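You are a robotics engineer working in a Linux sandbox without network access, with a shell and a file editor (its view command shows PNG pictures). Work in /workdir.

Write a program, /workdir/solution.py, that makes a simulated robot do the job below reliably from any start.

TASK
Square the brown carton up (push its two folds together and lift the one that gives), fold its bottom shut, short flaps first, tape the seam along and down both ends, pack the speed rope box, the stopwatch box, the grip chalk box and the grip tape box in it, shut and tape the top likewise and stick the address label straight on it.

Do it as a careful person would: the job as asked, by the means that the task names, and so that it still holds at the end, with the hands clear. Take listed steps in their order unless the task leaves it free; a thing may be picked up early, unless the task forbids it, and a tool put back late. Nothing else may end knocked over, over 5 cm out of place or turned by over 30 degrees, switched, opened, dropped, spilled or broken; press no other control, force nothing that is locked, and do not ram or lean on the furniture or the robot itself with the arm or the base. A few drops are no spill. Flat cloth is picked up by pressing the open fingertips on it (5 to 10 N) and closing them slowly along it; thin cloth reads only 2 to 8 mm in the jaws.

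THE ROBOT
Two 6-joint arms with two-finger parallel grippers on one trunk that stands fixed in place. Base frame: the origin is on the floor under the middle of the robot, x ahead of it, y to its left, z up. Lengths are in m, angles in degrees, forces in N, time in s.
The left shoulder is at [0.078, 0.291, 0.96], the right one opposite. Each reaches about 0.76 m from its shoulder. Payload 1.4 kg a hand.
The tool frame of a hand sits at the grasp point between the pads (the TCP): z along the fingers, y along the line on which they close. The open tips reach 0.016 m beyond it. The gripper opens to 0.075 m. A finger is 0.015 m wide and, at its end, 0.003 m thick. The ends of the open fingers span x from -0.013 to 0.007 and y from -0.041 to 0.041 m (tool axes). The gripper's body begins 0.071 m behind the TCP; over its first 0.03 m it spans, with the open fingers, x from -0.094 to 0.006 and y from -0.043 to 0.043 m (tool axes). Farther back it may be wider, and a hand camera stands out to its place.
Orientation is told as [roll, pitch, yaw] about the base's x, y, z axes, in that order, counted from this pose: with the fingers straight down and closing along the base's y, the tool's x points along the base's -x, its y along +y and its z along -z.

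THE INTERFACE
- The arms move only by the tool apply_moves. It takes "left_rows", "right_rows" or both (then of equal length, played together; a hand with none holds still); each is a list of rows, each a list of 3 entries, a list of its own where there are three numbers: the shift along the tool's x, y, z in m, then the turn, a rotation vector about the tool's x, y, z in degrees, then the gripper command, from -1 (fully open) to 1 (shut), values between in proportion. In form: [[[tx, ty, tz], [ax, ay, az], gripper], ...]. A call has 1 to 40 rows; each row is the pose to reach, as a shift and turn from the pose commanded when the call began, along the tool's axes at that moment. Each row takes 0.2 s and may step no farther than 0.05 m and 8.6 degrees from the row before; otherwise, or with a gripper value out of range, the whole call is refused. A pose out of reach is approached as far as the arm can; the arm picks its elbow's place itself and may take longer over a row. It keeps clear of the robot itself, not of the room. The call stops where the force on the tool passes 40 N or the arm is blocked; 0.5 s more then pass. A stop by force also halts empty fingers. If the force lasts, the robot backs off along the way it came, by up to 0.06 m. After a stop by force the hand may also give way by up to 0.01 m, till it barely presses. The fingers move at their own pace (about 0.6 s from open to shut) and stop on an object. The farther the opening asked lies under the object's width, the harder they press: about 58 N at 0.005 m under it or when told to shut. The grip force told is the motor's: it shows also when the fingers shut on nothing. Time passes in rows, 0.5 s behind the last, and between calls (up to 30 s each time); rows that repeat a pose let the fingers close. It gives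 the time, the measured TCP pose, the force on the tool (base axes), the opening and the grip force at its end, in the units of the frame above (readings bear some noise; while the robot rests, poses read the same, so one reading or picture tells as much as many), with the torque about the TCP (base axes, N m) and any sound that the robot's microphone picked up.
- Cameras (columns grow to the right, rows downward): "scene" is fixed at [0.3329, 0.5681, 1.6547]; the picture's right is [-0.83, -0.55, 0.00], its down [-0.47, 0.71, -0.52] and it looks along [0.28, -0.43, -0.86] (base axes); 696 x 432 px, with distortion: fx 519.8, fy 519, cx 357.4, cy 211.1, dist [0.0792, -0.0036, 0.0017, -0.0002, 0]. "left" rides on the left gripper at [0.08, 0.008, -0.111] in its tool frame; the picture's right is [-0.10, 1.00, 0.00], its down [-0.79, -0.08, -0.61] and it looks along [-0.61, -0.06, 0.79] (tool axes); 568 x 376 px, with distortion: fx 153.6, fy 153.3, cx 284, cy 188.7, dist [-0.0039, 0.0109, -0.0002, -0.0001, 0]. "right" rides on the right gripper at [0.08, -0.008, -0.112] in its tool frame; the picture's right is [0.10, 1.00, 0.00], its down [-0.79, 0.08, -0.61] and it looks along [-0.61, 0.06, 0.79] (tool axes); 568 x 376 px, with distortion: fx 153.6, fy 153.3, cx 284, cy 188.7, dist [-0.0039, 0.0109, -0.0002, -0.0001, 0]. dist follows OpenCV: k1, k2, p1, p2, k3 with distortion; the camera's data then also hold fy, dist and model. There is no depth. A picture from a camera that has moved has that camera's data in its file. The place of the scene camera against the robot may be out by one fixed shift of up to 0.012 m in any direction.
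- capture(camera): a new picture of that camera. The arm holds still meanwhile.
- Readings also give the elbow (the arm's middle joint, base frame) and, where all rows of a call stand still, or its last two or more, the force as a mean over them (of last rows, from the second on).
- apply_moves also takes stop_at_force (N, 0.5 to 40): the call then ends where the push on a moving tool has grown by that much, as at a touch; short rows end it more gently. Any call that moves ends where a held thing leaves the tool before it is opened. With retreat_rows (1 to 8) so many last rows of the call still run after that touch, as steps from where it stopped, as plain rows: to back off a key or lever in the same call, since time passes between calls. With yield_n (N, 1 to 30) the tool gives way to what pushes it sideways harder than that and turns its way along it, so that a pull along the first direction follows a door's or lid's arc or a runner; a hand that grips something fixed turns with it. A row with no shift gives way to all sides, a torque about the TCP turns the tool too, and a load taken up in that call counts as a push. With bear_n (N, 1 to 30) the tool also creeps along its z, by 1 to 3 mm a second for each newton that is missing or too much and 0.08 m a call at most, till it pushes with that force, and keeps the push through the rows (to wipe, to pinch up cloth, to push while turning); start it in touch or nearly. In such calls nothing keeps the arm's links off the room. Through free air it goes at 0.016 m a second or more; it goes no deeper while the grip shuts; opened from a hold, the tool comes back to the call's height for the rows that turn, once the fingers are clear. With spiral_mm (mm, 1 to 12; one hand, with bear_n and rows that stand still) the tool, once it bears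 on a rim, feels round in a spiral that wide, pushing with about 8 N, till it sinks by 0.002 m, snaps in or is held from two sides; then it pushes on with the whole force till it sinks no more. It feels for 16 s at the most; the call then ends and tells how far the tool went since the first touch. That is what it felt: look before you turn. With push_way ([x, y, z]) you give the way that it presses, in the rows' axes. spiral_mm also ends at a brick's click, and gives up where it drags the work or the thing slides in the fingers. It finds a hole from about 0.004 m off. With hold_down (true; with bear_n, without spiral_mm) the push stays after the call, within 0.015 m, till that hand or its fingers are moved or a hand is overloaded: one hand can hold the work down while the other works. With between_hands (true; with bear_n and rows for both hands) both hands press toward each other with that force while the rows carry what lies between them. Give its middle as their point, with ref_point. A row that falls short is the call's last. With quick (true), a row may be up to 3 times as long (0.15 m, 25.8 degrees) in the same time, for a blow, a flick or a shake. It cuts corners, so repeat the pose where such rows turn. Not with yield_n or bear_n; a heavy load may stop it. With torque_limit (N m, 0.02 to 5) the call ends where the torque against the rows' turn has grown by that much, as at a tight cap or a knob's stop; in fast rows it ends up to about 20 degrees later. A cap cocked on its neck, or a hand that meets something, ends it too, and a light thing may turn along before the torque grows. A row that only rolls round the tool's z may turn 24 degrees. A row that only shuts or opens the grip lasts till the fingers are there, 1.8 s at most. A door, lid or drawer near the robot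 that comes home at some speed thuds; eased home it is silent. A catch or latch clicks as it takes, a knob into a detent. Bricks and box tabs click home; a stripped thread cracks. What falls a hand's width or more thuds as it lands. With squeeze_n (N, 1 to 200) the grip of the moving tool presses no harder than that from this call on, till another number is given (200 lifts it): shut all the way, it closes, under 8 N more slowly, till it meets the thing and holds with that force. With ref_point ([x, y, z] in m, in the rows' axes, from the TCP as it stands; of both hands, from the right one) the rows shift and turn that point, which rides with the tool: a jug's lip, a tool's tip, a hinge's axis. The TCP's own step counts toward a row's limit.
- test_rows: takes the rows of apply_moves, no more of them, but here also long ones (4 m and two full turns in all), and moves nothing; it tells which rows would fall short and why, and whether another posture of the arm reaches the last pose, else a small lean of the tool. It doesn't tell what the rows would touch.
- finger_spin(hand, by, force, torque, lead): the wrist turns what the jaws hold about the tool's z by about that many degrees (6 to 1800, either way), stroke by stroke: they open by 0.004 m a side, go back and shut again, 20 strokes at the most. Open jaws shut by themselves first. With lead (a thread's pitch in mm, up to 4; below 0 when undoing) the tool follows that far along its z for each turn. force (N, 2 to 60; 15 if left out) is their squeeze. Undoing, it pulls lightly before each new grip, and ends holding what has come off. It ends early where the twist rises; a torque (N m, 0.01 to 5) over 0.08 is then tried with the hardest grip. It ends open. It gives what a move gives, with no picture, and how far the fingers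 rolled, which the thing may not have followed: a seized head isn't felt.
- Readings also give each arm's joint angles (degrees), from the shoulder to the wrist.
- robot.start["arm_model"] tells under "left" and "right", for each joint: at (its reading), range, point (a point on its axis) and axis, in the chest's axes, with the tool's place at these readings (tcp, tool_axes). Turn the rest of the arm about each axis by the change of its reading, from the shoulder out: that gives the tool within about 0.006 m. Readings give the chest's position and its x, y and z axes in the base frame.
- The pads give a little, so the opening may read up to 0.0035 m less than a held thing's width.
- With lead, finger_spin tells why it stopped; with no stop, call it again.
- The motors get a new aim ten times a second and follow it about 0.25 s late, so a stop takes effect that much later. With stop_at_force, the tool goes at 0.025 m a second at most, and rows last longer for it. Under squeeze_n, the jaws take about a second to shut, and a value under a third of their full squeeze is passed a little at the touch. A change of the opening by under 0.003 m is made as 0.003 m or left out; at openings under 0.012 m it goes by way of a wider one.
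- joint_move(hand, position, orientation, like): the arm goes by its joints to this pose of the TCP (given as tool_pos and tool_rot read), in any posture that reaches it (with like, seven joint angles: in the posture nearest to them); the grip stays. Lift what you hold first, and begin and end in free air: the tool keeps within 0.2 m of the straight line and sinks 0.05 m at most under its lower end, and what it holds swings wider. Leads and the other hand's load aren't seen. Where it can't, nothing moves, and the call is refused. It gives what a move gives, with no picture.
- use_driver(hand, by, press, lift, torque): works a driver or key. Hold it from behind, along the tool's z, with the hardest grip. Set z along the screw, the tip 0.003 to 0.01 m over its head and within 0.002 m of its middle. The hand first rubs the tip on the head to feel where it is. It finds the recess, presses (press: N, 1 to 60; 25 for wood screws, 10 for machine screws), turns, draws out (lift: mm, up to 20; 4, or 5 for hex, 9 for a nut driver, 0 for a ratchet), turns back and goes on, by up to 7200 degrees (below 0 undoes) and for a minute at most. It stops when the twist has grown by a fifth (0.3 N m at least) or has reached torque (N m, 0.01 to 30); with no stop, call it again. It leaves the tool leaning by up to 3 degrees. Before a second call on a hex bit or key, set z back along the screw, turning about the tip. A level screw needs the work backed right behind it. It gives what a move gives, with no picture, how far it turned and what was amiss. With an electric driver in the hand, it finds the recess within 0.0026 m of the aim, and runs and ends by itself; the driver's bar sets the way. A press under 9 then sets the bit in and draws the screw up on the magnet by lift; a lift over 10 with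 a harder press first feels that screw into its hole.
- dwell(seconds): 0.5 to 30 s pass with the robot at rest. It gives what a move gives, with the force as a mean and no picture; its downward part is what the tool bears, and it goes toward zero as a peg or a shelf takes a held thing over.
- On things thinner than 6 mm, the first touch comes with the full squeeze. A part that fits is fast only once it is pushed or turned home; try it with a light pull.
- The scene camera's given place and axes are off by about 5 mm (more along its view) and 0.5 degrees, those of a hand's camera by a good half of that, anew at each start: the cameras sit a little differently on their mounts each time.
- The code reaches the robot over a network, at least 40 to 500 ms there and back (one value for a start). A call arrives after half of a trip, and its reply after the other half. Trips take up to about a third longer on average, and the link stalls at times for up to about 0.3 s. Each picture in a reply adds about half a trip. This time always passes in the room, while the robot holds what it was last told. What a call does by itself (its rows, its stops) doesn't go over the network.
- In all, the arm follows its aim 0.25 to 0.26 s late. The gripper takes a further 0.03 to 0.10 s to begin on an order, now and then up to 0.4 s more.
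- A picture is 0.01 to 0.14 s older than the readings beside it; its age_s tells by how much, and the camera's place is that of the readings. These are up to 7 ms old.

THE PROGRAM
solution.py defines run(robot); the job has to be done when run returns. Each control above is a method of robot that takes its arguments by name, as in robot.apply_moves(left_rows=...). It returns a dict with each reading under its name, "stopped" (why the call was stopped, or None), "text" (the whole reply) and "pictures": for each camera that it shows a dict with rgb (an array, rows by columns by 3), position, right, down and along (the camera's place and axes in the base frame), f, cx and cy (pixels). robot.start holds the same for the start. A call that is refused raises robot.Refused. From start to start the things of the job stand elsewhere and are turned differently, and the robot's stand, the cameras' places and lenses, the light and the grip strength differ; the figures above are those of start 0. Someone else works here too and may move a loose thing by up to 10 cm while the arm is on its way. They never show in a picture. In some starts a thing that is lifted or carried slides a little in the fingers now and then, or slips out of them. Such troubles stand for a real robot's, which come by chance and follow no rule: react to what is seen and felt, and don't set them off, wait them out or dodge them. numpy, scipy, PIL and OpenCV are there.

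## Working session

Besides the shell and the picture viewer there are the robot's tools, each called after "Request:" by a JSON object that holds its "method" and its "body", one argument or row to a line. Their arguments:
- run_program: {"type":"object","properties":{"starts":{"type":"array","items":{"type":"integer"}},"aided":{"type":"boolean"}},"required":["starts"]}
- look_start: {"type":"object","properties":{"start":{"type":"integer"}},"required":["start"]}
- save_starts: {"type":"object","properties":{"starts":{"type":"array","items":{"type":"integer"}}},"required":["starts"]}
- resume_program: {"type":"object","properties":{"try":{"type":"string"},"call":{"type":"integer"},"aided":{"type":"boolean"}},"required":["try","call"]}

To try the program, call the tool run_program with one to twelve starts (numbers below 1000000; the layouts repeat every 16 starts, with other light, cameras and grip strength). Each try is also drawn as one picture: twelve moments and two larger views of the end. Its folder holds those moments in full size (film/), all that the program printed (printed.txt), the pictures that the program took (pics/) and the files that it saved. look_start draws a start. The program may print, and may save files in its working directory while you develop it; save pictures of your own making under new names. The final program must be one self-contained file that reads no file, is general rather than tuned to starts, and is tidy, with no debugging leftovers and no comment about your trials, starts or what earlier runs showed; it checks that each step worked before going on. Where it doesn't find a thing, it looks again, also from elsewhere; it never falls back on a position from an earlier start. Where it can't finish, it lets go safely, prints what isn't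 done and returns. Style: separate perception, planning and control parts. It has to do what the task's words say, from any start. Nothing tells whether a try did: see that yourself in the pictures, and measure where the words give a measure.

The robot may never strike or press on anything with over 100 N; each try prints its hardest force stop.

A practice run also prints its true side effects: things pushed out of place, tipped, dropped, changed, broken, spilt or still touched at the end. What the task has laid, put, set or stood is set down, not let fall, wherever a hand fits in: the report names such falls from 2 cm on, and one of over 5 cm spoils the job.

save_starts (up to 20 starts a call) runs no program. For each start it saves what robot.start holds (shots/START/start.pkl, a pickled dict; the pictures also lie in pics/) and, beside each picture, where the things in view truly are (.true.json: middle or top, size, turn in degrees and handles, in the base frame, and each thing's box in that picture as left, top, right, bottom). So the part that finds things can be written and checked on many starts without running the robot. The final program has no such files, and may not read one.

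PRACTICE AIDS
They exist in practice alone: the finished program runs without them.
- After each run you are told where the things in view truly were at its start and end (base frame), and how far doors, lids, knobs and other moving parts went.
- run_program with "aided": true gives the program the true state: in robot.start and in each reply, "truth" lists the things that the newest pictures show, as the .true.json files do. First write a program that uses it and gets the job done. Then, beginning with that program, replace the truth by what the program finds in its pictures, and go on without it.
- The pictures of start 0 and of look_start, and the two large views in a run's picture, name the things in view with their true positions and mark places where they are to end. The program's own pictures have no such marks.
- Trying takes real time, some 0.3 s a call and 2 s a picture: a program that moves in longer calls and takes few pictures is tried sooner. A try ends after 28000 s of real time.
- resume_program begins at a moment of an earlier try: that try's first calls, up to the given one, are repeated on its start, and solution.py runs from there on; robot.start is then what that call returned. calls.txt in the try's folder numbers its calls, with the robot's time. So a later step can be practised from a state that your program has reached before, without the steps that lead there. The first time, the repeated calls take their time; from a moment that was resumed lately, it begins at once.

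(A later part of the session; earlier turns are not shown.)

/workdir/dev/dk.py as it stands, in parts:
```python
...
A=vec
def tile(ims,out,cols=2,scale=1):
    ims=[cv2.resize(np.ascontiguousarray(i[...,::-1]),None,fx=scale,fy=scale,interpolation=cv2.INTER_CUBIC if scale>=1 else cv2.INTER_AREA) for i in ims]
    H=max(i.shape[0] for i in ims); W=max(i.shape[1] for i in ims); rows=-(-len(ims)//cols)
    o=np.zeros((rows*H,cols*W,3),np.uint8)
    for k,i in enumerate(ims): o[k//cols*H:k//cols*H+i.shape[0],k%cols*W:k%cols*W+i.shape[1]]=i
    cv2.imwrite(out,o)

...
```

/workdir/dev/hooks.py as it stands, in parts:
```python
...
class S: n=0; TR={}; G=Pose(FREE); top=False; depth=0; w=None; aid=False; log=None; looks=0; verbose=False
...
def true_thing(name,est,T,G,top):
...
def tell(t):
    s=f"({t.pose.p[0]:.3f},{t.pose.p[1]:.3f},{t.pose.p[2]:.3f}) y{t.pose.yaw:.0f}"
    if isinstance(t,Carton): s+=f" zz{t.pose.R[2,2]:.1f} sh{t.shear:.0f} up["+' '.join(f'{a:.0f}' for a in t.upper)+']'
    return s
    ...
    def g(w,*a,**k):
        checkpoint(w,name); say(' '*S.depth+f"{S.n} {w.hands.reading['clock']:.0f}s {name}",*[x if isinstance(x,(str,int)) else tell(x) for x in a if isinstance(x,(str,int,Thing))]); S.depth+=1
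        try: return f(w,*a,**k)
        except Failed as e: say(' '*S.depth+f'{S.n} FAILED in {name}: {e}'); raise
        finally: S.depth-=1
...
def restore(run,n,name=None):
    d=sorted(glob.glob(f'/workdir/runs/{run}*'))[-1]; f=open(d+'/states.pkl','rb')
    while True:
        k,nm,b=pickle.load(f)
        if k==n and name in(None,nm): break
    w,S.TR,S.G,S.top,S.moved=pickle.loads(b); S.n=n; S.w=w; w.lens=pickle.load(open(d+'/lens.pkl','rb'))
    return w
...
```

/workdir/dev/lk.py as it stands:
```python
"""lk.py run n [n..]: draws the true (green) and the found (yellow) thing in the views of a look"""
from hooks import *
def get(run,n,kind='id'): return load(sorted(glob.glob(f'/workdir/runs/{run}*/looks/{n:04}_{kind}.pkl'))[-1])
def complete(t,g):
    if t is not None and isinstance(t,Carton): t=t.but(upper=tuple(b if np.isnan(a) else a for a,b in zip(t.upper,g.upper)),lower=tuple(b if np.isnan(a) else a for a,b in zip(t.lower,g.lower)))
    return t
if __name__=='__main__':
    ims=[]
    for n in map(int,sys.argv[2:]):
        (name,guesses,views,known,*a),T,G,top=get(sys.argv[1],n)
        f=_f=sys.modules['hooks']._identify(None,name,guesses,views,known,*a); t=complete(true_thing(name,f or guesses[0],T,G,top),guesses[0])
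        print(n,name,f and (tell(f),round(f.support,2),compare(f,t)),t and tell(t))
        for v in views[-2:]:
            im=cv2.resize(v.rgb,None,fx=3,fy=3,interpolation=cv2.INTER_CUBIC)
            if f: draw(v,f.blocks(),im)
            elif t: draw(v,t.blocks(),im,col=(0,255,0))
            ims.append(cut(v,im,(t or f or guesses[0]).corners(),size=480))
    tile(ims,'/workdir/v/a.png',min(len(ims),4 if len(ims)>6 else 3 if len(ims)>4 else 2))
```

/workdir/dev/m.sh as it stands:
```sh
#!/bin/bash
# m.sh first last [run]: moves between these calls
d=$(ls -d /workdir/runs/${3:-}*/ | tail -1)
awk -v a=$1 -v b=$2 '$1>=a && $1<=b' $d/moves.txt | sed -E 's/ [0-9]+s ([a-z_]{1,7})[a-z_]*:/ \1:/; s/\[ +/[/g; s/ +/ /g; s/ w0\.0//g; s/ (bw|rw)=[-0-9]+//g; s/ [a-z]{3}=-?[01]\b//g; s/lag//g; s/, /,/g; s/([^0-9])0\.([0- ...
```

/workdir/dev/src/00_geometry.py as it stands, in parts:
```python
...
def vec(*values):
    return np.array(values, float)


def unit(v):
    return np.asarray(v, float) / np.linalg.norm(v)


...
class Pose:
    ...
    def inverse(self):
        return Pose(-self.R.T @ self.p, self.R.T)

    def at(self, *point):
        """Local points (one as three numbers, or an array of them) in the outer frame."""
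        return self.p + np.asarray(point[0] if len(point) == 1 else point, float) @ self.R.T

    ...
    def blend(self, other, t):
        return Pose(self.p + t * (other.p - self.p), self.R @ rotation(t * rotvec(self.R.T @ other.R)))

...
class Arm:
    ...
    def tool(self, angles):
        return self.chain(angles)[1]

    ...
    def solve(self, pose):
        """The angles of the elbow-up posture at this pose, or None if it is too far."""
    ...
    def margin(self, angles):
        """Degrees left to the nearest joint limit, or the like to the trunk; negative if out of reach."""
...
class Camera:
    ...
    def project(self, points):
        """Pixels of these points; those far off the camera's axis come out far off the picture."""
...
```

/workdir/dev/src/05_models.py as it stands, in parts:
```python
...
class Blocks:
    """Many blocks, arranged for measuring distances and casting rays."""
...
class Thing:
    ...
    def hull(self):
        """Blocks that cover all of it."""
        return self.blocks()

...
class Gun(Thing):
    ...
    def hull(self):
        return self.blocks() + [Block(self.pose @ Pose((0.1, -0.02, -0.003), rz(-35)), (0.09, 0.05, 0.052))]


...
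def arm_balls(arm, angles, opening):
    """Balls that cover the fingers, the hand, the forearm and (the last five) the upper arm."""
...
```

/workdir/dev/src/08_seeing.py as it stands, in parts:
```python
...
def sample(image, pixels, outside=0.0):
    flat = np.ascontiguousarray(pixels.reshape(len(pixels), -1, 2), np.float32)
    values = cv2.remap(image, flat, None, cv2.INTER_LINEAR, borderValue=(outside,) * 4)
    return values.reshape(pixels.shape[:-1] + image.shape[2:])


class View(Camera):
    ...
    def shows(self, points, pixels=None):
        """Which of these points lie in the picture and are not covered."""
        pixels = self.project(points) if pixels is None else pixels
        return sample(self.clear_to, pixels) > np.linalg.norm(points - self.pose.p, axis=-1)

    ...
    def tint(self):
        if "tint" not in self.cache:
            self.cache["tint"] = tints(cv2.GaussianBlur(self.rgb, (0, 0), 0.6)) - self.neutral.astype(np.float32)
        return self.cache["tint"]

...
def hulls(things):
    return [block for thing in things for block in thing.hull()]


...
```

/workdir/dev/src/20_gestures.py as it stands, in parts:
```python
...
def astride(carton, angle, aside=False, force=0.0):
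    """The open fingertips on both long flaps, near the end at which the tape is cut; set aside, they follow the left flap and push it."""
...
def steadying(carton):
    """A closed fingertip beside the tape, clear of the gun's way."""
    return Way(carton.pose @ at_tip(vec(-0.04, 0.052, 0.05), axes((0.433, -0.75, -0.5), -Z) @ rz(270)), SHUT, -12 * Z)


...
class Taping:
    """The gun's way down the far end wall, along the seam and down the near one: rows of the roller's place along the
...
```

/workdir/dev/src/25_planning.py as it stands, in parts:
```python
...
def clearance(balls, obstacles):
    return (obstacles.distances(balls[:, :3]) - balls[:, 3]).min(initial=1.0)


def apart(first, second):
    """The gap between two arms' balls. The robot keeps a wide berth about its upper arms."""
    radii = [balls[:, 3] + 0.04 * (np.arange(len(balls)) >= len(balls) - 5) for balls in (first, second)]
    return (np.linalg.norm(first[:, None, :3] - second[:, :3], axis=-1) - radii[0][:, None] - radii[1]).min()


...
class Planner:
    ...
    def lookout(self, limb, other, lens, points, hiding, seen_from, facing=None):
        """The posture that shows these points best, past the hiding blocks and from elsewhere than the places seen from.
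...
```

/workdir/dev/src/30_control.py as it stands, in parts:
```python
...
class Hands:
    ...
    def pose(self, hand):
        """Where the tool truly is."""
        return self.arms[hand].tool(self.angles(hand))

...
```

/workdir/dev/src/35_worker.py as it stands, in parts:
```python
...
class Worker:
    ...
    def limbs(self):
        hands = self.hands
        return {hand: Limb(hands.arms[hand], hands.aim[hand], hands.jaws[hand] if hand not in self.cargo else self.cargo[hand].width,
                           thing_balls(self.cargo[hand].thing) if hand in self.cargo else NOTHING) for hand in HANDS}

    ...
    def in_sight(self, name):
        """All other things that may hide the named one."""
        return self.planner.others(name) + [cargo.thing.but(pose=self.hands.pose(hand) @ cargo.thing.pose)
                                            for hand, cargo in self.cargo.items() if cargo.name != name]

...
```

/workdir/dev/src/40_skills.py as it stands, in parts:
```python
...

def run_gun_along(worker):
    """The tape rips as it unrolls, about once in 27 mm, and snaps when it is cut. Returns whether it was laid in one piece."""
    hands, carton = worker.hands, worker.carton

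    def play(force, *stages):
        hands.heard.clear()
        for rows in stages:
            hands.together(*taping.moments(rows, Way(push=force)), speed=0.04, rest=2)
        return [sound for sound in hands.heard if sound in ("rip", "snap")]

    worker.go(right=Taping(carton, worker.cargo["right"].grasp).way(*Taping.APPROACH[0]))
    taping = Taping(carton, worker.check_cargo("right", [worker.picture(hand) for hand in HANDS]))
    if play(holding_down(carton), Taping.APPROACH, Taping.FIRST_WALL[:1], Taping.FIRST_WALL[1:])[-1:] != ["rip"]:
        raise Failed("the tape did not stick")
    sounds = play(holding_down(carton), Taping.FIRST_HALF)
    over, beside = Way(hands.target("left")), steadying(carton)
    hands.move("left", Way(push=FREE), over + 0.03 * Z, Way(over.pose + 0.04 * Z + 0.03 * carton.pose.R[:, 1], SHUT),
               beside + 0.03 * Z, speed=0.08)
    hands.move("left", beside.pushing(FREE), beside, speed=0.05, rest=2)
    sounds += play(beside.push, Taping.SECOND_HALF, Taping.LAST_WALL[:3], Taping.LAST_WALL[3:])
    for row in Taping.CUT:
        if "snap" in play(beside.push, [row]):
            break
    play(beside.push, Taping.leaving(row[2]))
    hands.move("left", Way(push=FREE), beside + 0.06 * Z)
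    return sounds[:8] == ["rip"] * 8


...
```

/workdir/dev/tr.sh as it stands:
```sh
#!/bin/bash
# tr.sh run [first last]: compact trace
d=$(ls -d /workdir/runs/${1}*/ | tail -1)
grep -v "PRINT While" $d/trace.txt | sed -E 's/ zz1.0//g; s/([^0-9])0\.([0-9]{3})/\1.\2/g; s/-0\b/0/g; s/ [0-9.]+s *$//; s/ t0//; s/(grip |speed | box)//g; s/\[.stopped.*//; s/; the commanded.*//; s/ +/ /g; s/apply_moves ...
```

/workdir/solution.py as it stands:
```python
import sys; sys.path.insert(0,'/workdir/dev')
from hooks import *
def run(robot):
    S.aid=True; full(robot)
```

```bash
cd /workdir; cat dev/src/05_models.py
```

```text
# =====================================================================================
# Models: the shapes of the things, and of the robot among them
# =====================================================================================

TABLE, MAT = 0.72, 0.722
MAT_SIZE = vec(0.30, 0.42, 0.002)
CORNERS = np.array([(x, y, z) for x in (-1, 1) for y in (-1, 1) for z in (-1, 1)], float)
EDGES = np.array([(a, b) for b in range(8) for a in range(b) if abs(CORNERS[a] - CORNERS[b]).sum() == 2])


class Block:
    """A cuboid of one material."""

    def __init__(self, pose, size, material=None):
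        self.pose, self.half, self.material = pose, np.asarray(size, float) / 2, material

    def corners(self):
        return self.pose.at(CORNERS * self.half)

    def lines(self):
        return self.corners()[EDGES]

    def inner_points(self, step):
        counts = np.maximum(1, np.round(2 * self.half / step)).astype(int)
        grid = np.meshgrid(*[(2 * np.arange(n) + 1) / n - 1 for n in counts])
        return self.pose.at(np.stack(grid, -1).reshape(-1, 3) * self.half)


class Disc(Block):
    """A cylinder about its z axis."""

    RIM = np.array([(cosd(a), sind(a), 1) for a in range(0, 361, 20)])

    def lines(self):
        rim = self.pose.at(self.RIM * self.half)
        return np.stack([rim[:-1], rim[1:]], 1)

    def inner_points(self, step):
        points = super().inner_points(step)
        return points[np.linalg.norm(self.pose.local(points)[:, :2], axis=1) < self.half[0]]


class Blocks:
    """Many blocks, arranged for measuring distances and casting rays."""

    def __init__(self, blocks):
        self.R = np.array([b.pose.R for b in blocks]).reshape(-1, 3, 3)
        self.p = np.array([b.pose.p for b in blocks]).reshape(-1, 1, 3)
        self.half = np.array([b.half for b in blocks]).reshape(-1, 1, 3)
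        self.round = np.array([isinstance(b, Disc) for b in blocks], bool)

    def distances(self, points):
        """From each block (rows) to each point (columns); negative inside."""
        local = (points - self.p) @ self.R
        local[self.round, :, 0] = np.linalg.norm(local[self.round, :, :2], axis=-1)
        local[self.round, :, 1] = 0
        beyond = abs(local) - self.half
        return np.linalg.norm(np.maximum(beyond, 0), axis=-1) + np.minimum(beyond.max(-1), 0)

    def hits(self, origin, rays):
        """How far along each unit ray (columns) each block (rows) begins."""
        o, d = (origin - self.p) @ self.R, rays @ self.R + 1e-12
        near, far = (-np.sign(d) * self.half - o) / d, (np.sign(d) * self.half - o) / d
        for k in np.flatnonzero(self.round):
            a, b = (d[k, :, :2] ** 2).sum(1), d[k, :, :2] @ o[k, 0, :2]
            square = b * b - a * ((o[k, 0, :2] ** 2).sum() - self.half[k, 0, 0] ** 2)
            root = np.sign(square) * np.sqrt(abs(square))
            near[k, :, :2], far[k, :, :2] = ((-b - root) / a)[:, None], ((-b + root) / a)[:, None]
        near, far = near.max(-1), far.min(-1)
        return np.where((near < far) & (near > 0), near, np.inf)


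class Thing:
    """Something with a pose; its blocks follow from that."""

    SUPPORT = 0.3  # the share of its edges that pictures must show for it to count as found

    def __init__(self, pose):
        self.pose = pose

    def but(self, **changes):
        other = copy.copy(self)
        other.__dict__.update(changes)
        return other

    def varied(self, x, y, yaw):
        return self.but(pose=Pose(self.pose.p + (x, y, 0), rz(yaw) @ self.pose.R))

    def put(self, x, y, yaw):
        return self.varied(x - self.pose.p[0], y - self.pose.p[1], yaw - self.pose.yaw)

    def other_forms(self):
        """How else it may be found lying."""
        return []

    def hull(self):
        """Blocks that cover all of it."""
        return self.blocks()

    def marks(self):
        """Blocks whose colours it shows from every side."""
        return self.blocks()

    def corners(self):
        return np.vstack([block.corners() for block in self.blocks()])

    def footing(self):
        """The points that have to stand over the table."""
        return self.pose.p[None]


class Mat(Thing):
    SUPPORT = 0.2

    def blocks(self):
        return [Block(self.pose, MAT_SIZE, "mat")]


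class Box(Thing):
    """One of the goods. Its size is given as it lies: length, width, height."""

    KINDS = {"speed rope box": ("orange", vec(0.15, 0.048, 0.036)), "grip chalk box": ("green", vec(0.07, 0.052, 0.036)),
             "grip tape box": ("purple", vec(0.09, 0.046, 0.034)), "stopwatch box": ("blue", vec(0.085, 0.056, 0.028))}
    CENTRE_OF_MASS, WEIGHT = FREE, 1.1

    def __init__(self, name, pose):
        super().__init__(pose)
        self.name = name
        self.colour, self.size = self.KINDS[name]

    def other_forms(self):
        return [self.but(size=self.size[[0, 2, 1]], pose=self.pose + (self.size[1] - self.size[2]) / 2 * Z)]

    def on_the_mat(self):
        return self.pose.p[2] - self.size[2] / 2 > MAT - 0.001

    def blocks(self):
        return [Block(self.pose, self.size, self.colour)]


class Gun(Thing):
    """The tape gun: x from the handle toward the roller, z along the axis of its roll."""

    HEIGHT = TABLE + 0.029
    ROLLER, CENTRE_OF_MASS, WEIGHT = vec(0.141, -0.05, 0), vec(0.02, 0, -0.005), 4.5
    PARTS = [(Block, (-0.087, -0.0177, -0.001), (0.127, 0.02, 0.028), "red"),
             (Disc, (0.0365, 0.01, -0.001), (0.108, 0.108, 0.048), "tape"),
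             (Disc, (0.0365, 0.01, 0.0), (0.07, 0.07, 0.048), "red"),
             (Disc, (0.141, -0.05, -0.003), (0.024, 0.024, 0.05), "dark")]

    def blocks(self):
        return [kind(self.pose @ Pose(place), size, material) for kind, place, size, material in self.PARTS]

    def hull(self):
        return self.blocks() + [Block(self.pose @ Pose((0.1, -0.02, -0.003), rz(-35)), (0.09, 0.05, 0.052))]


class Label(Thing):
    """The address label: x along its long side."""

    SIZE = vec(0.085, 0.06, 0.0004)

    def blocks(self):
        return [Block(self.pose, self.SIZE, "white")]


class Feeder(Thing):
    """The label feeder with its label: x points away from the side on which the label stands out."""

    SIZE, SUPPORT = vec(0.107, 0.117, 0.073), 0.18

    def label(self):
        return Label(self.pose @ Pose((-0.045, 0, self.SIZE[2] / 2 + 0.001)))

    def blocks(self):
        return [Block(self.pose, self.SIZE, "dark")] + self.label().blocks()

    def marks(self):
        return [Block(self.pose @ Pose((-0.05, 0, -0.012)), (0.004, 0.115, 0.048), "dark")] + self.label().blocks()


class Placard(Thing):
    """The leaning sheet with the instructions, seen from the middle of its foot. It is known by its brown drawings."""

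    DRAWINGS = [(0.153, 0.22), (0.05, 0.228), (-0.052, 0.23), (-0.152, 0.23), (0.153, 0.138), (0.053, 0.14), (-0.05, 0.13),
                (0.11, 0.052), (-0.1, 0.046)]

    def blocks(self):
        return [Block(self.pose @ Pose(FREE, ry(30)) @ Pose((0, y, z)), (0.002, 0.05, 0.05), "drawing") for y, z in self.DRAWINGS]

    def hull(self):
        return [Block(self.pose @ Pose(FREE, ry(30)) @ Pose((0.01, 0, 0.152)), (0.03, 0.43, 0.31))]


class Carton(Thing):
    """The carton, seen from the middle of its walls: x along the long walls, z toward the end that is worked on.

    Walls and flaps count 0 (+x, short), 1 (+y, long), 2 (-x, short), 3 (-y, long). `shear` is the angle between the
    walls (90: square); a flap's angle is 0 in line with its wall and 90 when shut."""

    LENGTH, WIDTH, FLAP, BOARD = 0.202, 0.152, 0.075, 0.0037
    HINGE = (0.044, 0.048, 0.044, 0.048)
    WEIGHT = 0.9

    def __init__(self, pose, shear=90.0, upper=(0, 0, 0, 0), lower=(0, 0, 0, 0)):
        super().__init__(pose)
        self.shear, self.upper, self.lower = shear, tuple(upper), tuple(lower)

    @classmethod
    def lying(cls, x, y, yaw, shear):
        """The carton on its long wall, with the flaps of the bottom toward its frame's -y."""
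        return cls(Pose((x, y, MAT + 0.002 + cls.WIDTH / 2 * sind(shear)), rz(yaw) @ rx(90)), shear)

    def hinge(self, wall):
        """The frame of an upper flap's hinge: x along it, y inward, z up the wall."""
        across = vec(cosd(self.shear), sind(self.shear), 0)
        middle = [X * self.LENGTH, across * self.WIDTH, -X * self.LENGTH, -across * self.WIDTH][wall] / 2
        return self.pose @ Pose(middle + Z * self.HINGE[wall], rz([self.shear, 180, 180 + self.shear, 0][wall]))

    def sheared(self, shear, wall):
        """With another shear, and this wall where it is."""
        other = self.but(shear=shear)
        return other.but(pose=self.pose + (self.hinge(wall).p - other.hinge(wall).p))

    def folded(self, angles):
        """With the upper flaps that are named by their walls at these angles."""
        return self.but(upper=tuple(angles.get(wall, angle) for wall, angle in enumerate(self.upper)))

    @property
    def heading(self):
        """The yaw of its long walls, unless it lies on one of them."""
        return atand(-self.pose.R[0, 1], self.pose.R[1, 1])

    def stands(self):
        return self.pose.R[2, 2] > 0.9

    def loose_flaps(self):
        """The ranges in which the upper flaps may be found."""
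        return dict.fromkeys(range(4), (-70, 90)) if self.stands() else {}

    def likely_upsets(self):
        """Itself, and how it may lie after a mishap."""
        if abs(self.pose.R[2, 1]) > 0.9:
            return [self] + [self.sheared(shear, 3) for shear in (3.4, 25, 40, 55, 70, 82)]
        return [self]

    def footing(self):
        return np.vstack([wall.corners() for wall in self.blocks()[:4]])

    def span(self, wall):
        return self.LENGTH if wall % 2 else self.WIDTH

    def flap(self, wall, angle, end=1):
        turned = Pose(Z * self.HINGE[wall] * (end - 1), ry(90 - 90 * end) @ rx(-angle))
        return Block(self.hinge(wall) @ turned @ Pose(Z * self.FLAP / 2), (self.span(wall) - 0.008, self.BOARD, self.FLAP), "card")

    def blocks(self):
        walls = [Block(self.hinge(k) @ Pose(-Z * self.HINGE[k]), (self.span(k), self.BOARD, 2 * self.HINGE[k]), "card")
                 for k in range(4)]
        return (walls + [self.flap(k, angle) for k, angle in enumerate(self.upper)]
                + [self.flap(k, angle, -1) for k, angle in enumerate(self.lower)])


TRUNK = Block(Pose((0, 0, 0.75)), (0.2, 0.53, 0.16))
FINGER_BALLS = np.array([(0, 0.001, 0.012, 0.005), (-0.004, 0.003, 0.0, 0.009), (-0.01, 0.005, -0.018, 0.013),
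                         (-0.008, 0.009, -0.04, 0.014), (-0.03, 0.009, -0.04, 0.014), (-0.01, 0.013, -0.062, 0.015),
                         (-0.052, 0.013, -0.062, 0.015)])
BODY_BALLS = np.array([(x, y, -0.087, 0.018) for x in (-0.08, -0.044, -0.01) for y in (-0.043, -0.014, 0.014, 0.043)]
                      + [(0.085, y, -0.122, 0.026) for y in (-0.008, 0.008)]
                      + [(-0.044, 0, -0.125, 0.034), (-0.08, 0, -0.165, 0.032), (0.035, 0, -0.125, 0.015)])


def placed(balls, pose):
    """Balls are rows of x, y, z and radius."""
    return np.column_stack([pose.at(balls[:, :3]), balls[:, 3]])


def arm_balls(arm, angles, opening):
    """Balls that cover the fingers, the hand, the forearm and (the last five) the upper arm."""
    (shoulder, elbow, wrist, cuff), tool = arm.chain(angles)
    finger, steps = FINGER_BALLS + (0, opening / 2, 0, 0), np.linspace(0, 1, 6)[:, None]
    links = np.vstack([cuff, (cuff + wrist) / 2, wrist + steps * (elbow - wrist), elbow + steps[1:] * (shoulder - elbow)])
    return np.vstack([placed(np.vstack([finger, finger * (1, -1, 1, 1), BODY_BALLS]), tool),
                      np.column_stack([links, [0.042] * 8 + [0.05] * 5])])


def thing_balls(thing):
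    """Balls that about cover a thing."""
    rows = []
    for block in thing.hull():
        radius = max(block.half.min(), 0.012)
        points = block.inner_points(1.5 * radius)
        rows.append(np.column_stack([points, np.full(len(points), radius if block.half.min() > 0.005 else 0.005)]))
    return np.vstack(rows)
```

```bash
cd /workdir; export OMP_NUM_THREADS=1 OPENBLAS_NUM_THREADS=1; cat > dev/f1.py <<'E'
from hooks import *
def info(run,n):
    w=restore(run,n,'run_gun_along'); c=w.carton; A=w.hands.arms
    T=Taping(c,GUN_TAPING_GRASP); r=T.way(*Taping.FIRST_HALF[-1]).pose; qr=A['right'].solve(r); br=arm_balls(A['right'],qr,0.022)
    over=astride(c,90); beside=steadying(c)
    ps=[over.pose,(over+0.03*Z).pose,over.pose+0.04*Z+0.03*c.pose.R[:,1],(beside+0.03*Z).pose,beside.pose]
    print(run,n,tell(c),np.round(qr))
    for a,b in zip(ps,ps[1:]):
        for t in (0,.5):
            q=A['left'].solve(a.blend(b,t)); bl=arm_balls(A['left'],q,0.048)
            D=np.linalg.norm(bl[:,None,:3]-br[:,:3],axis=-1)-bl[:,3][:,None]-br[:,3]
            n_=len(bl); grp={'fing':range(0,14),'body':range(14,26),'cam':[26,27,30],'wr':[28,29],'cuff':[31,32],'fore':range(33,39),'up':range(39,44)}
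            o=sorted((D[np.ix_(list(grp[i]),list(grp[j]))].min(),i,j) for i in grp for j in grp)[:4]
            print('  ',np.round(q).astype(int),' '.join(f'{i}-{j}:{d*1e3:.0f}' for d,i,j in o))
for a in (('101_start0',255),('101_start0',573),('101_start1',598),('101_start1',638)):
    try: info(*a)
    except Exception as e: print(a,repr(e))
E
cd dev; ./tr.sh 101_start1 | grep run_gun_along; python f1.py
```

```text
 246 549s run_gun_along
 598 1469s run_gun_along
 609 FAILED in run_gun_along: a pose was out of reach
 638 1570s run_gun_along
101_start0 255 (0.481,-0.071,0.846) y-28 zz1.0 sh90 up[90 90 90 90] [ 20.   5.  95.  15.  54. -25.]
   [ 46  27  93  22 101  14] wr-fing:56 wr-body:61 body-fing:70 body-cam:78
   [ 46  26  91  25 101  14] wr-fing:51 wr-body:55 body-fing:58 body-body:70
   [ 46  25  88  28 101  14] body-fing:46 wr-fing:47 wr-body:50 body-body:55
   [ 44  24  89  28 100  12] body-fing:42 wr-fing:50 body-body:57 wr-body:59
   [42 23 89 29 98 11] body-fing:39 wr-fing:56 body-body:61 wr-body:68
   [28 30 83 33 65 22] body-fing:52 fing-fing:73 wr-fing:93 cuff-fing:102
   [18 42 78 29 35 36] body-fing:122 fing-fing:124 wr-fing:164 fore-fing:169
   [18 43 80 26 35 36] body-fing:132 fing-fing:136 fore-fing:171 wr-fing:173
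101_start0 573 (0.518,-0.083,0.772) y-29 zz1.0 sh90 up[90 90 90 90] [ 17.  12. 103.   0.  52. -26.]
   [43 39 91 11 99 11] wr-fing:56 wr-body:61 body-fing:70 body-cam:78
   [43 38 89 14 99 11] wr-fing:51 wr-body:55 body-fing:58 body-body:70
   [43 37 88 16 99 11] body-fing:46 wr-fing:47 wr-body:50 body-body:55
   [42 36 88 17 98 10] body-fing:42 wr-fing:50 body-body:57 wr-body:59
   [40 35 89 17 97  8] body-fing:39 wr-fing:56 body-body:61 wr-body:68
   [27 44 78 25 64 20] body-fing:52 fing-fing:73 wr-fing:93 cuff-fing:102
   [18 59 66 26 35 35] body-fing:122 fing-fing:124 wr-fing:164 fore-fing:168
   [18 60 67 24 35 35] body-fing:132 fing-fing:136 fore-fing:170 wr-fing:173
101_start1 598 (0.522,-0.081,0.772) y-36 zz1.0 sh90 up[90 90 90 90] [ 19.  10. 106.  -3.  61. -23.]
   [40 39 92  9 92  3] wr-fing:56 wr-body:61 body-fing:70 body-cam:78
   [40 38 91 11 92  3] wr-fing:51 wr-body:55 body-fing:58 body-body:70
   [40 36 90 14 92  3] body-fing:46 wr-fing:47 wr-body:50 body-body:55
   [39 36 90 15 91  2] body-fing:42 wr-fing:50 body-body:57 wr-body:59
   [37 35 89 16 90  0] body-fing:39 wr-fing:56 body-body:61 wr-body:68
   [25 49 68 33 60 11] body-fing:52 fing-fing:73 wr-fing:93 cuff-fing:102
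   [17 74 35 53 32 21] body-fing:122 fing-fing:124 fore-fing:161 wr-fing:164
   [17 75 37 50 32 22] body-fing:132 fing-fing:136 fore-fing:162 cuff-fing:170
101_start1 638 (0.522,-0.081,0.772) y-36 zz1.0 sh90 up[90 90 90 90] [ 19.  10. 106.  -3.  61. -22.]
   [40 39 92  9 92  3] wr-fing:56 wr-body:61 body-fing:70 body-cam:78
   [40 38 91 11 92  3] wr-fing:51 wr-body:55 body-fing:58 body-body:70
   [40 36 90 14 92  3] body-fing:46 wr-fing:47 wr-body:50 body-body:55
   [39 36 90 15 91  2] body-fing:42 wr-fing:50 body-body:57 wr-body:59
   [37 35 89 16 90  0] body-fing:39 wr-fing:56 body-body:61 wr-body:68
   [25 49 68 33 60 11] body-fing:52 fing-fing:73 wr-fing:93 cuff-fing:102
   [17 74 35 53 32 21] body-fing:122 fing-fing:124 fore-fing:160 wr-fing:164
   [17 75 36 50 32 21] body-fing:132 fing-fing:136 fore-fing:162 cuff-fing:170
```

```bash
cd /workdir/dev; export OMP_NUM_THREADS=1 OPENBLAS_NUM_THREADS=1; cat > f1.py <<'E'
from hooks import *
def info(run,n):
    w=restore(run,n,'run_gun_along'); c=w.carton; A=w.hands.arms
    T=Taping(c,GUN_TAPING_GRASP); r=T.way(*Taping.FIRST_HALF[-1]).pose; qr=A['right'].solve(r); br=arm_balls(A['right'],qr,0.022)
    gun=Blocks(Gun(r@GUN_TAPING_GRASP.inverse()).hull())
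    over=astride(c,90); beside=steadying(c); R=c.pose.R
    print(run,n,tell(c))
    for v1,v2 in (((0,0,.03),(0,.03,.04)),((-.015,0,.02),(-.03,.03,.03)),((-.015,0,.018),(-.025,.04,.025)),((-.012,0,.015),(-.02,.05,.02))):
        ps=[over.pose,over.pose+R@v1,over.pose+R@v2,(beside+0.025*Z).pose,beside.pose]; o=[]; g=[]; m=[]
        for a,b in zip(ps,ps[1:]):
            for t in (0,.25,.5,.75):
                q=A['left'].solve(a.blend(b,t)); bl=arm_balls(A['left'],q,0.048); o.append(apart(bl,br)); g.append(clearance(bl,gun)); m.append(A['left'].margin(q))
        print('  ',np.round(np.array(o)*1e3).astype(int),round(min(g)*1e3),round(min(m)))
for a in (('101_start0',255),('101_start0',573),('101_start1',598)): info(*a)
E
python f1.py
```

```text
101_start0 255 (0.481,-0.071,0.846) y-28 zz1.0 sh90 up[90 90 90 90]
   [ 56  53  51  49  46  45  42  40  39  29  53  94 125 129 134 138] 17 34
   [ 56  57  59  61  62  65  65  66  68  50  61  98 125 129 134 138] 17 34
   [ 56  58  60  62  63  66  66  67  68  51  65 100 125 129 134 138] 17 34
   [ 56  57  59  60  62  66  66  67  67  54  70 102 125 129 134 138] 17 34
101_start0 573 (0.518,-0.083,0.772) y-29 zz1.0 sh90 up[90 90 90 90]
   [ 56  53  51  49  46  45  42  40  39  29  53  94 125 129 134 138] 17 34
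   [ 56  57  59  61  62  65  65  66  68  50  61  98 125 129 134 138] 17 34
   [ 56  58  60  62  63  66  66  67  68  51  65 100 125 129 134 138] 17 34
   [ 56  57  59  60  62  66  66  67  67  54  70 102 125 129 134 138] 17 34
101_start1 598 (0.522,-0.081,0.772) y-36 zz1.0 sh90 up[90 90 90 90]
   [ 56  53  51  49  46  45  42  40  39  29  53  94 125 129 134 138] 17 19
   [ 56  57  59  61  62  65  65  66  68  50  61  98 125 129 134 138] 17 19
   [ 56  58  60  62  63  66  66  67  68  51  65 100 125 129 134 138] 17 19
   [ 56  57  59  60  62  66  66  67  67  54  70 102 125 129 134 138] 17 19
```

```bash
cd /workdir/dev; export OMP_NUM_THREADS=1 OPENBLAS_NUM_THREADS=1; cat ed.py | head -30; sed -n '/^class Arm/,$p' src/00_geometry.py | head -120; cat > f2.py <<'E'
from hooks import *
for run,n in (('101_start0',285),('101_start1',668)):
    w=restore(run,n); c=w.carton; A=w.hands.arms; L=w.limbs(); L['left']=L['left'].at(PARK)
    pts=c.pose.at(np.array([(0.103,y,z) for y in (-.06,0,.06) for z in (0,.04)])); f=c.pose.R[:,0]
    for extra in ([],[vec(*p) for p in itertools.product((-15,0,15),(45,),(55,),(55,80),(60,90,120),(-80,0,80))],[vec(*p) for p in itertools.product((-15,-5,5,15),(30,45,60),(35,55,75),(30,55,80),(60,90,120),(-80,-40,0,40,80))]):
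        sol.LOOKOUTS=LOOKOUTS+extra
        q=w.planner.lookout(L['right'],L['left'],w.lens['right'],pts,hulls(w.in_sight('carton')),[],f)
        cam=A['right'].tool(q)@A['right'].mount; r=pts.mean(0)-cam.p
        print(run,q,np.round(cam.p,2),'dist',round(np.linalg.norm(r),2),'cos',round(-unit(r)@f,2))
E
python f2.py
```

```text
"""helpers for editing the sources"""
import re
def sub(f,old,new,n=1):
    p=[x for x in __import__('glob').glob('/workdir/dev/src/*.py') if f in x][0]; s=open(p).read()
    assert s.count(old)>=1 and (n!=1 or s.count(old)==1),(f,old,s.count(old)); open(p,'w').write(s.replace(old,new))
def put(f,head,new):
    """replaces the def/class that begins with head"""
    p=[x for x in __import__('glob').glob('/workdir/dev/src/*.py') if f in x][0]; s=open(p).read()
    ms=list(re.finditer(r'^( *)'+re.escape(head),s,re.M)); assert len(ms)==1,(head,len(ms)); m=ms[0]; ind=len(m.group(1))
    e=re.compile(r'\n+ {0,%d}[^ \n]'%ind).search(s,m.end()); end=e.start() if e else len(s.rstrip('\n'))
    start=m.start()
    if not new.strip(): start=len(s[:start].rstrip('\n'))
    open(p,'w').write(s[:start]+new.strip('\n')+s[end:])
class Arm:
    """Kinematics of one arm, with its calibration. Joint vectors are in degrees: true angles, or readings of them."""

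    LOW = vec(-148, -88, 17, -88, 2, -118)
    HIGH = vec(173, 118, 175, 88, 178, 118)
    UPPER, FORE, WRIST = 0.264, vec(-0.06, 0, 0.245), 0.074
    TOOL = vec(0.044, 0, 0.1663)
    FLEX = vec(0.035, 0.035, 0.04, 0.55, 0.7, 0.5)  # degrees for each N m that the motors do not notice

    def __init__(self, name):
        self.name = name
        self.side = SIDE[name]
        self.base = self.nominal_base = Pose((0.06, -0.3 * self.side, 0.96))
        self.offsets = np.zeros(6)
        self.mount = self.nominal_mount = None

    def chain(self, angles, base=None):
        """Shoulder, elbow and the two wrist points, and the tool's pose."""
        s, base = self.side, base or self.base
        R = base.R @ rz(s * angles[0])
        shoulder = base.p + 0.02 * R[:, 0]
        R = R @ ry(angles[1])
        elbow = shoulder + self.UPPER * R[:, 2]
        R = R @ ry(angles[2])
        wrist = elbow + R @ self.FORE
        R = R @ ry(angles[3])
        cuff = wrist + self.WRIST * R[:, 2]
        R = R @ rx(s * (angles[4] - 90)) @ rz(s * angles[5])
        return np.array([shoulder, elbow, wrist, cuff]), Pose(cuff + R @ self.TOOL, R)

    def tool(self, angles):
        return self.chain(angles)[1]

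    def nominal(self, readings):
        """The pose that the robot tells at these readings."""
        return self.chain(readings, self.nominal_base)[1]

    def solve(self, pose):
        """The angles of the elbow-up posture at this pose, or None if it is too far."""
        s = self.side
        w = self.base.local(pose.p - pose.R @ self.TOOL)
        turn = atand(w[1], w[0])
        M = rz(-turn) @ self.base.R.T @ pose.R
        swing, pitch = atand(-M[1, 2], math.hypot(M[0, 2], M[2, 2])), atand(M[0, 2], M[2, 2])
        N = (ry(pitch) @ rx(swing)).T @ M
        r = math.hypot(w[0], w[1]) - 0.02 - self.WRIST * sind(pitch)
        z = w[2] - self.WRIST * cosd(pitch)
        fore = math.hypot(*self.FORE)
        c = (r * r + z * z - self.UPPER ** 2 - fore ** 2) / (2 * self.UPPER * fore)
        if abs(c) > 1:
            return None
        bend = math.degrees(math.acos(c))
        lift = atand(r, z) - atand(fore * sind(bend), self.UPPER + fore * cosd(bend))
        elbow = bend - atand(self.FORE[0], self.FORE[2])
        return vec(s * turn, lift, elbow, wrap(pitch - lift - elbow), 90 + s * swing, s * atand(N[1, 0], N[0, 0]))

    def jacobian(self, angles):
        """Motion of the tool (linear, angular) for a radian of each joint."""
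        (shoulder, elbow, wrist, cuff), tool = self.chain(angles)
        pitch = self.base.R @ rz(self.side * angles[0])[:, 1]
        swing = np.cross(pitch, unit(cuff - wrist))
        points = np.array([self.base.p, shoulder, elbow, wrist, cuff, cuff])
        turns = np.array([self.side * Z, pitch, pitch, pitch, self.side * swing, self.side * tool.R[:, 2]])
        return np.hstack([np.cross(turns, tool.p - points), turns]).T

    def weight(self, angles):
        """The torques with which the motors bear the arm itself."""
        joints, tool = self.chain(angles)
        points = np.vstack([(joints[1:] + joints[:-1]) / 2, joints[3], tool.at(-0.035, 0, -0.1)])
        wrenches = vec(11.8, 8.8, 4.4, 3.4, 7.4)[:, None] * np.hstack([np.tile(Z, (5, 1)), np.cross(points - tool.p, Z)])
        return np.r_[0, np.triu(self.jacobian(angles).T[1:] @ wrenches.T).sum(1)]

    def margin(self, angles):
        """Degrees left to the nearest joint limit, or the like to the trunk; negative if out of reach."""
        if angles is None:
            return -99.0
        joints, tool = self.chain(angles)
        points = np.vstack([joints[2:], tool.at([(0.08, 0, -0.125), (-0.06, 0.03, -0.09), (-0.06, -0.03, -0.09)])])
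        points[:, 1] = abs(points[:, 1])
        trunk = np.linalg.norm(np.maximum(points - (0.103, 0.267, 0.83), 0), axis=1) - (0.11, 0.101, 0.085, 0.115, 0.115)
        readings = angles - self.offsets
        return min((readings - self.LOW).min(), (self.HIGH - readings).min(), 300 * trunk.min())

    def reaches(self, pose):
        return self.margin(self.solve(pose))

    def eased(self, pose, margin=3.0):
        """The pose, leaning about the fingertips toward the shoulder as little as it takes to be within reach."""
        across, tips = unit(np.cross(pose.p - self.base.p, Z)), pose.at(TIP)
        for lean in range(0, 41, 2):
            R = rotation(lean * across) @ pose.R
            if self.reaches(Pose(tips - R @ TIP, R)) >= margin:
                return Pose(tips - R @ TIP, R)
        return pose


class Camera:
    """The pose and the lens with which a picture was taken."""

    def __init__(self, picture):
        u, _, v = np.linalg.svd(np.column_stack([picture["right"], picture["down"], picture["along"]]))
        self.pose = Pose(picture["position"], u @ v)
        self.K = np.array([[picture["f"], 0, picture["cx"]], [0, picture.get("fy", picture["f"]), picture["cy"]], [0, 0, 1]])
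        self.dist = np.array(picture.get("dist", [0] * 5), float)

    def project(self, points):
        """Pixels of these points; those far off the camera's axis come out far off the picture."""
        c = self.pose.local(points)
        ahead = c[..., 2] > 0.35 * np.linalg.norm(c, axis=-1)
        x, y = np.moveaxis(c[..., :2] / np.where(ahead, c[..., 2], 1.0)[..., None], -1, 0)
        k1, k2, p1, p2, k3 = self.dist
        r = x * x + y * y
        gain = 1 + r * (k1 + r * (k2 + r * k3))
        u = x * gain + 2 * p1 * x * y + p2 * (r + 2 * x * x)
        v = y * gain + p1 * (r + 2 * y * y) + 2 * p2 * x * y
        pixels = np.stack([u * self.K[0, 0] + self.K[0, 2], v * self.K[1, 1] + self.K[1, 2]], -1)
        return np.where(ahead[..., None], pixels, -1e4)

    def bearings(self, pixels):
        """Unit rays of these pixels in the camera's own frame."""
101_start0 [15. 35. 65. 80. 90. -0.] [ 0.35 -0.24  1.07] dist 0.32 cos -0.44
101_start0 [  0.  45.  55.  55.  60. -80.] [ 0.59 -0.39  0.99] dist 0.3 cos 0.46
101_start0 [  5.  45.  55.  30.  60. -80.] [ 0.66 -0.34  1.04] dist 0.29 cos 0.61
101_start1 [ 15.  12. 105.  25.  90.   0.] [ 0.36 -0.23  0.98] dist 0.32 cos -0.46
101_start1 [  0.  45.  55.  55.  60. -80.] [ 0.59 -0.38  0.99] dist 0.31 cos 0.4
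101_start1 [  5.  60.  35.  55.  60. -80.] [ 0.64 -0.33  0.96] dist 0.25 cos 0.56
```

```bash
cd /workdir/dev; export OMP_NUM_THREADS=1 OPENBLAS_NUM_THREADS=1; cat > f3.py <<'E'
from lk import *
def unfolded(c,v,others):
    """the top and both end walls, unfolded; 1.5 mm a pixel"""
    s,y=np.meshgrid(np.arange(-0.2,0.2,0.0015),np.arange(-0.076,0.076,0.0015))
    x=np.clip(s,-0.103,0.103); z=0.05-np.maximum(0,abs(s)-0.103); P=c.pose.at(np.stack([x,y,z],-1))
    N=np.where((abs(s)>0.103)[...,None],np.sign(s)[...,None]*c.pose.R[:,0],c.pose.R[:,2])
    px=v.project(P); ok=v.shows(P,px)&(((v.pose.p-P)*N).sum(-1)>0.02)
    im=sample(v.rgb,px); t=sample(v.tint(),px); d=np.clip((t[...,0]-t[...,1])*200,0,255).astype(np.uint8)
    return np.vstack([im*ok[...,None],np.repeat((d*ok)[...,None],3,-1)])
if __name__=='__main__':
    ims=[]
    for a in sys.argv[1:]:
        run,n=a.split(':'); (name,guesses,views,known,*_),T,G,top=get(run,int(n))
        t=true_thing(name,guesses[0],T,G,top) or guesses[0]; t=fit(guesses[0].put(*t.pose.p[:2],t.pose.yaw).varied,(.003,.003,2),views)
        ims+=[unfolded(t,v,known) for v in views]
    tile(ims,'/workdir/v/a.png',4,1.3)
E
./tr.sh 101_start1 | grep -A3 -E "put_gun" | grep carton; python f3.py 101_start0:285 101_start0:664 101_start1:277 101_start1:668 101_start1:689 101_start0:295
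```

```text
 ~277 carton 2v (.452,-.065,.846) y-27 sh89 up[90 93 90 89] sup0.39 ERR -1,0,0 y0.0 sh-1 up[0 3 0 -2]
 ~668 carton 2v (.520,-.080,.772) y-36 sh90 up[90 91 90 50] sup0.39 ERR -2,0,0 y0.1 sh0 up[0 1 0 -40]
```

View /workdir/v/a.png

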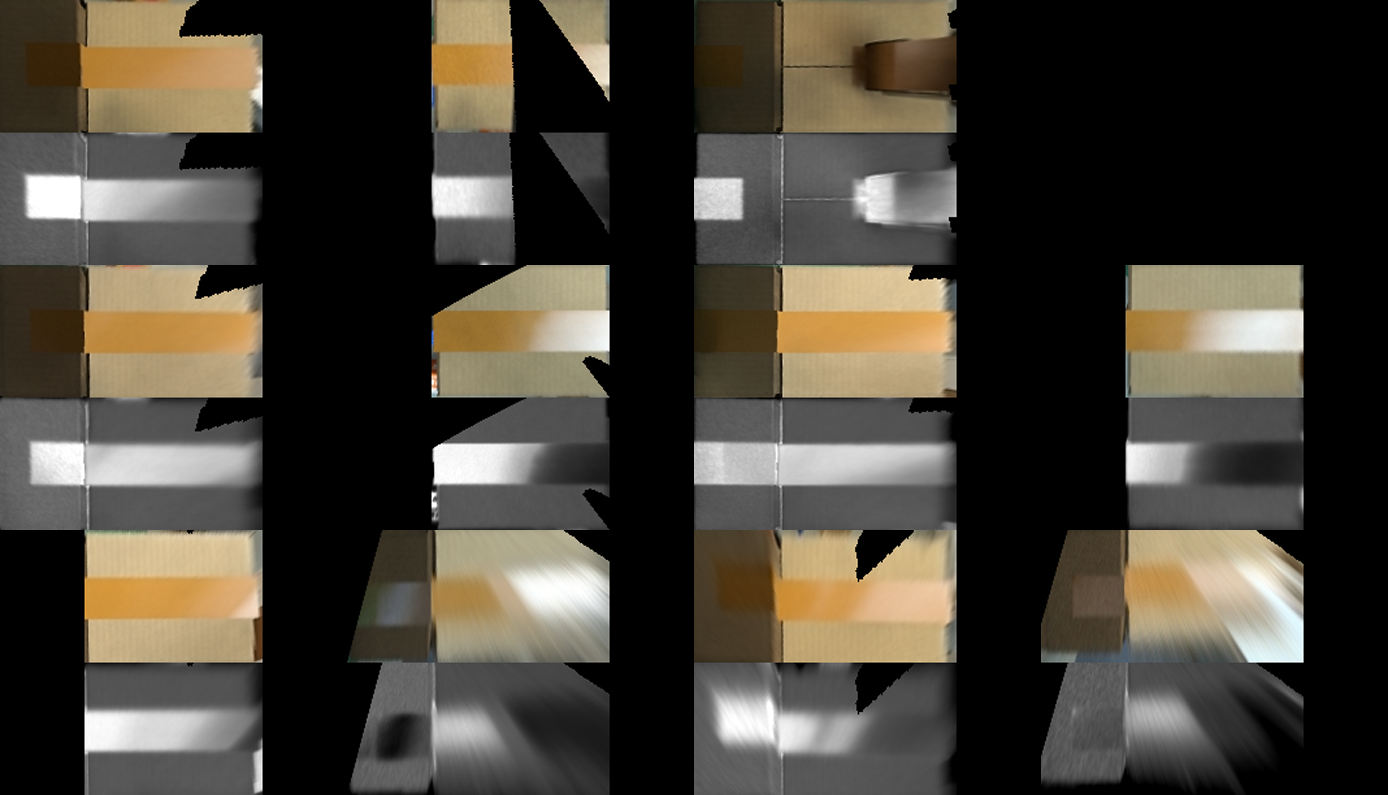

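```bash
cd /workdir; dev/tr.sh 101_start1 405 436; dev/m.sh 418 425 101_start1; dev/tr.sh 101_start1 470 492;  dev/m.sh 472 479 101_start1; dev/m.sh 700 722 101_start1 | cut -c1-130
```

```text
 405 981s put_in tape
 405 981s hand_over tape
 405 981s ferry tape (.380,-.013,.739) y0
 ~407 tape 1v (.657,-.087,.737) y78 sup0.40 ERR 21,0,0 y0.3
 ~418 tape 1v (.621,-.131,.739) y84 sup0.44 ERR 1,2,2 y0.1
 418 1008s ferry tape (.380,-.013,.739) y0
 ~420 tape 1v (.620,-.136,.737) y85 sup0.41 ERR 0,-3,0 y1.4
 425 FAILED in ferry: the fingers met something
 425 1025s recover
 ~434 carton 2v (.416,-.250,.772) y0 sh92 up[-1 -64 1 -65] sup0.38 ERR 0,-2,0 y0.0 sh1 up[-1 -1 1 -3]
 434 1045s ferry tape (.380,-.013,.739) y0
 ~436 tape 1v (.617,-.136,.737) y84 sup0.43 ERR 1,-3,0 y1.6
419 ferry:633 r [4 0 14] F[-1 -1 2] w69.2 | [.423,-.313,.772] y-178 t90 btf=-63 lw=90
421 ferry:633 r [-1 -1 4] F[-2 -2 3] w69.2 | [.423,-.313,.772] y-178 t90 btf=-63 lw=90
422 ferry:633 r [-4 1 4] F[-1 0 1] w69.2 | [.423,-.313,.772] y-178 t90 btf=-63 lw=90
423 ferry:633 r [-3 0 -19] F[3 2 -4] w69.2 | [.423,-.313,.772] y-178 t90 btf=-63 lw=90
424 ferry:633 r [7 1 13] F[-1 -1 2] w69.2 | [.423,-.313,.772] y-178 t90 btf=-63 lw=90
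425 ferry:633 r [13 1 10] F[1 0 0] w68.8 | [.423,-.313,.772] y-178 t90 btf=-63 lw=90
 471 1142s put_in stopwatch
 471 1142s hand_over stopwatch
 471 1142s ferry stopwatch (.380,-.013,.736) y0
 ~474 stopwatch 1v (.364,.104,.734) y105 sup0.53 ERR 1,3,0 y0.2
 479 FAILED in ferry: the fingers met something
 479 1162s recover
 ~488 carton 2v NOT FOUND 0.5s true (.416,-.248,.772) y0 sh90 up[0 -63 0 -62]
 488 1180s ferry stopwatch (.380,-.013,.736) y0
 ~490 stopwatch 1v (.367,.105,.734) y105 sup0.55 ERR 4,3,0 y0.6
472 ferry:633 r [-7 17 -1] F[1 0 -1] w50.0 | [.423,-.313,.772] y-178 t90 btf=-63 lw=90
473 ferry:633 r [8 0 5] F[0 0 2] w75.1 | [.423,-.313,.772] y-178 t90 btf=-63 lw=90
475 ferry:633 r [1 -6 5] F[0 -1 -2] w75.1 | [.423,-.313,.772] y-178 t90 btf=-63 lw=90
476 ferry:633 r [5 5 4] F[0 1 3] w75.1 | [.423,-.313,.772] y-178 t90 btf=-63 lw=90
477 ferry:633 r [1 2 5] F[-1 0 6] w75.1 | [.423,-.313,.772] y-178 t90 btf=-63 lw=90
478 ferry:633 r [-2 -3 -1] F[-1 0 2] w75.1 | [.423,-.313,.772] y-178 t90 btf=-63 lw=90
479 ferry:633 r [2 3 9] F[0 0 1] w74.7 | [.423,-.313,.772] y-178 t90 btf=-63 lw=90
700 lay_lab:751 r [2 0 1] F[0 0 0] w.4 | label[.503,-.107,.852] y-87.0 t40 [.512,-.146,.772] y-178 t90 btf=90 ftf=90 ltf=90 rtf=90
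701 lay_lab:752 l [-3 2 3] F[-2 1 1] | [.512,-.146,.772] y-178 t90 btf=90 ftf=90 ltf=90 rtf=90
703 lay_lab:754 l [3 2 9] F[-1 1 2] | [.512,-.146,.772] y-178 t90 btf=90 ftf=90 ltf=90 rtf=90
705 lay_lab:756 l [4 3 0] F[0 1 2] | label[.503,-.108,.851] y-87.0 t40 [.512,-.146,.772] y-178 t90 btf=90 ftf=90 ltf=90 lw=90 rtf=
706 lay_lab:757 r [3 1 4] F[1 0 0] w.4 | label[.505,-.12,.847] y-93.0 t34 [.512,-.146,.772] y-178 t90 btf=90 ftf=90 ltf=90 lw=90 r
707 lay_lab:757 r [0 3 0] F[-1 0 0] w.4 | label[.506,-.118,.848] y-93.0 t36 [.512,-.146,.772] y-178 t90 btf=90 ftf=90 ltf=90 lw=90
708 lay_lab:757 r [0 -1 0] F[0 0 0] w.4 | label[.507,-.117,.848] y-93.0 t36 [.512,-.146,.772] y-178 t90 btf=90 ftf=90 ltf=90 lw=90
709 lay_lab:757 r [-1 -2 -1] F[0 0 0] w.4 | label[.513,-.114,.831] y-93.0 t3 [.512,-.145,.772] y-178 t90 btf=90 ftf=90 ltf=90 lw=9
710 lay_lab:758 l [0 1 -5] F[-1 1 -4] | label[.514,-.114,.831] y-93.0 t3 [.512,-.145,.772] y-178 t90 btf=90 ftf=90 ltf=90 lw=90 rt
711 lay_lab:760 r [-1 -2 1] F[0 0 0] w12.2 | label[.512,-.114,.828] y-93.0 t3 [.512,-.145,.772] y-178 t90 btf=90 ftf=90 ltf=90 lw=
712 lay_lab:761 r [-1 0 1] F[-1 0 0] w12.2 | label[.511,-.114,.823] y-93.0 t3 [.512,-.145,.772] y-178 t90 btf=90 ftf=90 ltf=90 lw=
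713 lay_lab:762 r [1 0 3] F[1 0 0] w12.2 | label[.511,-.114,.823] y-93.0 t3 [.512,-.145,.772] y-178 t90 btf=90 ftf=90 ltf=90 lw=90
714 lay_lab:763 r [0 -1 2] F[0 0 1] w12.2 | label[.511,-.114,.823] y-93.0 t3 [.512,-.145,.772] y-178 t90 btf=90 ftf=90 ltf=90 lw=9
715 lay_lab:765 l [0 3 -5] F[0 0 -6] | label[.511,-.114,.822] y-93.0 t0 [.512,-.145,.772] y-178 t90 btf=90 ftf=90 ltf=90 lw=90 rtf
716 lay_lab:765 l [-5 4 -6] F[0 0 -6] | label[.511,-.114,.822] y-93.0 t0 [.512,-.145,.772] y-178 t90 btf=90 ftf=90 ltf=90 rtf=90
717 lay_lab:765 l [0 2 -5] F[0 0 -5] | label[.511,-.114,.822] y-93.0 t0 [.512,-.145,.772] y-178 t90 btf=90 ftf=90 ltf=90 rtf=90
718 lay_lab:765 l [-3 1 -6] F[0 0 -5] | label[.511,-.114,.822] y-93.0 t0 [.512,-.145,.772] y-178 t90 btf=90 ftf=90 ltf=90 lw=90 rt
719 lay_lab:765 l [-2 1 -5] F[0 0 -6] | label[.511,-.114,.822] y-93.0 t0 [.512,-.145,.772] y-178 t90 btf=90 ftf=90 ltf=90 lw=90 rt
720 lay_lab:767 l [2 -1 3] F[1 -1 0] | label[.511,-.114,.822] y-93.0 t0 [.512,-.145,.772] y-178 t90 btf=90 ftf=90 ltf=90 lw=90 rtf
722 lay_lab:769 r [3 -4 5] F[-1 -1 2] w12.2 | label[.511,-.114,.822] y-93.0 t0 [.512,-.145,.772] y-178 t90 btf=90 ftf=90 ltf=90 lw
```

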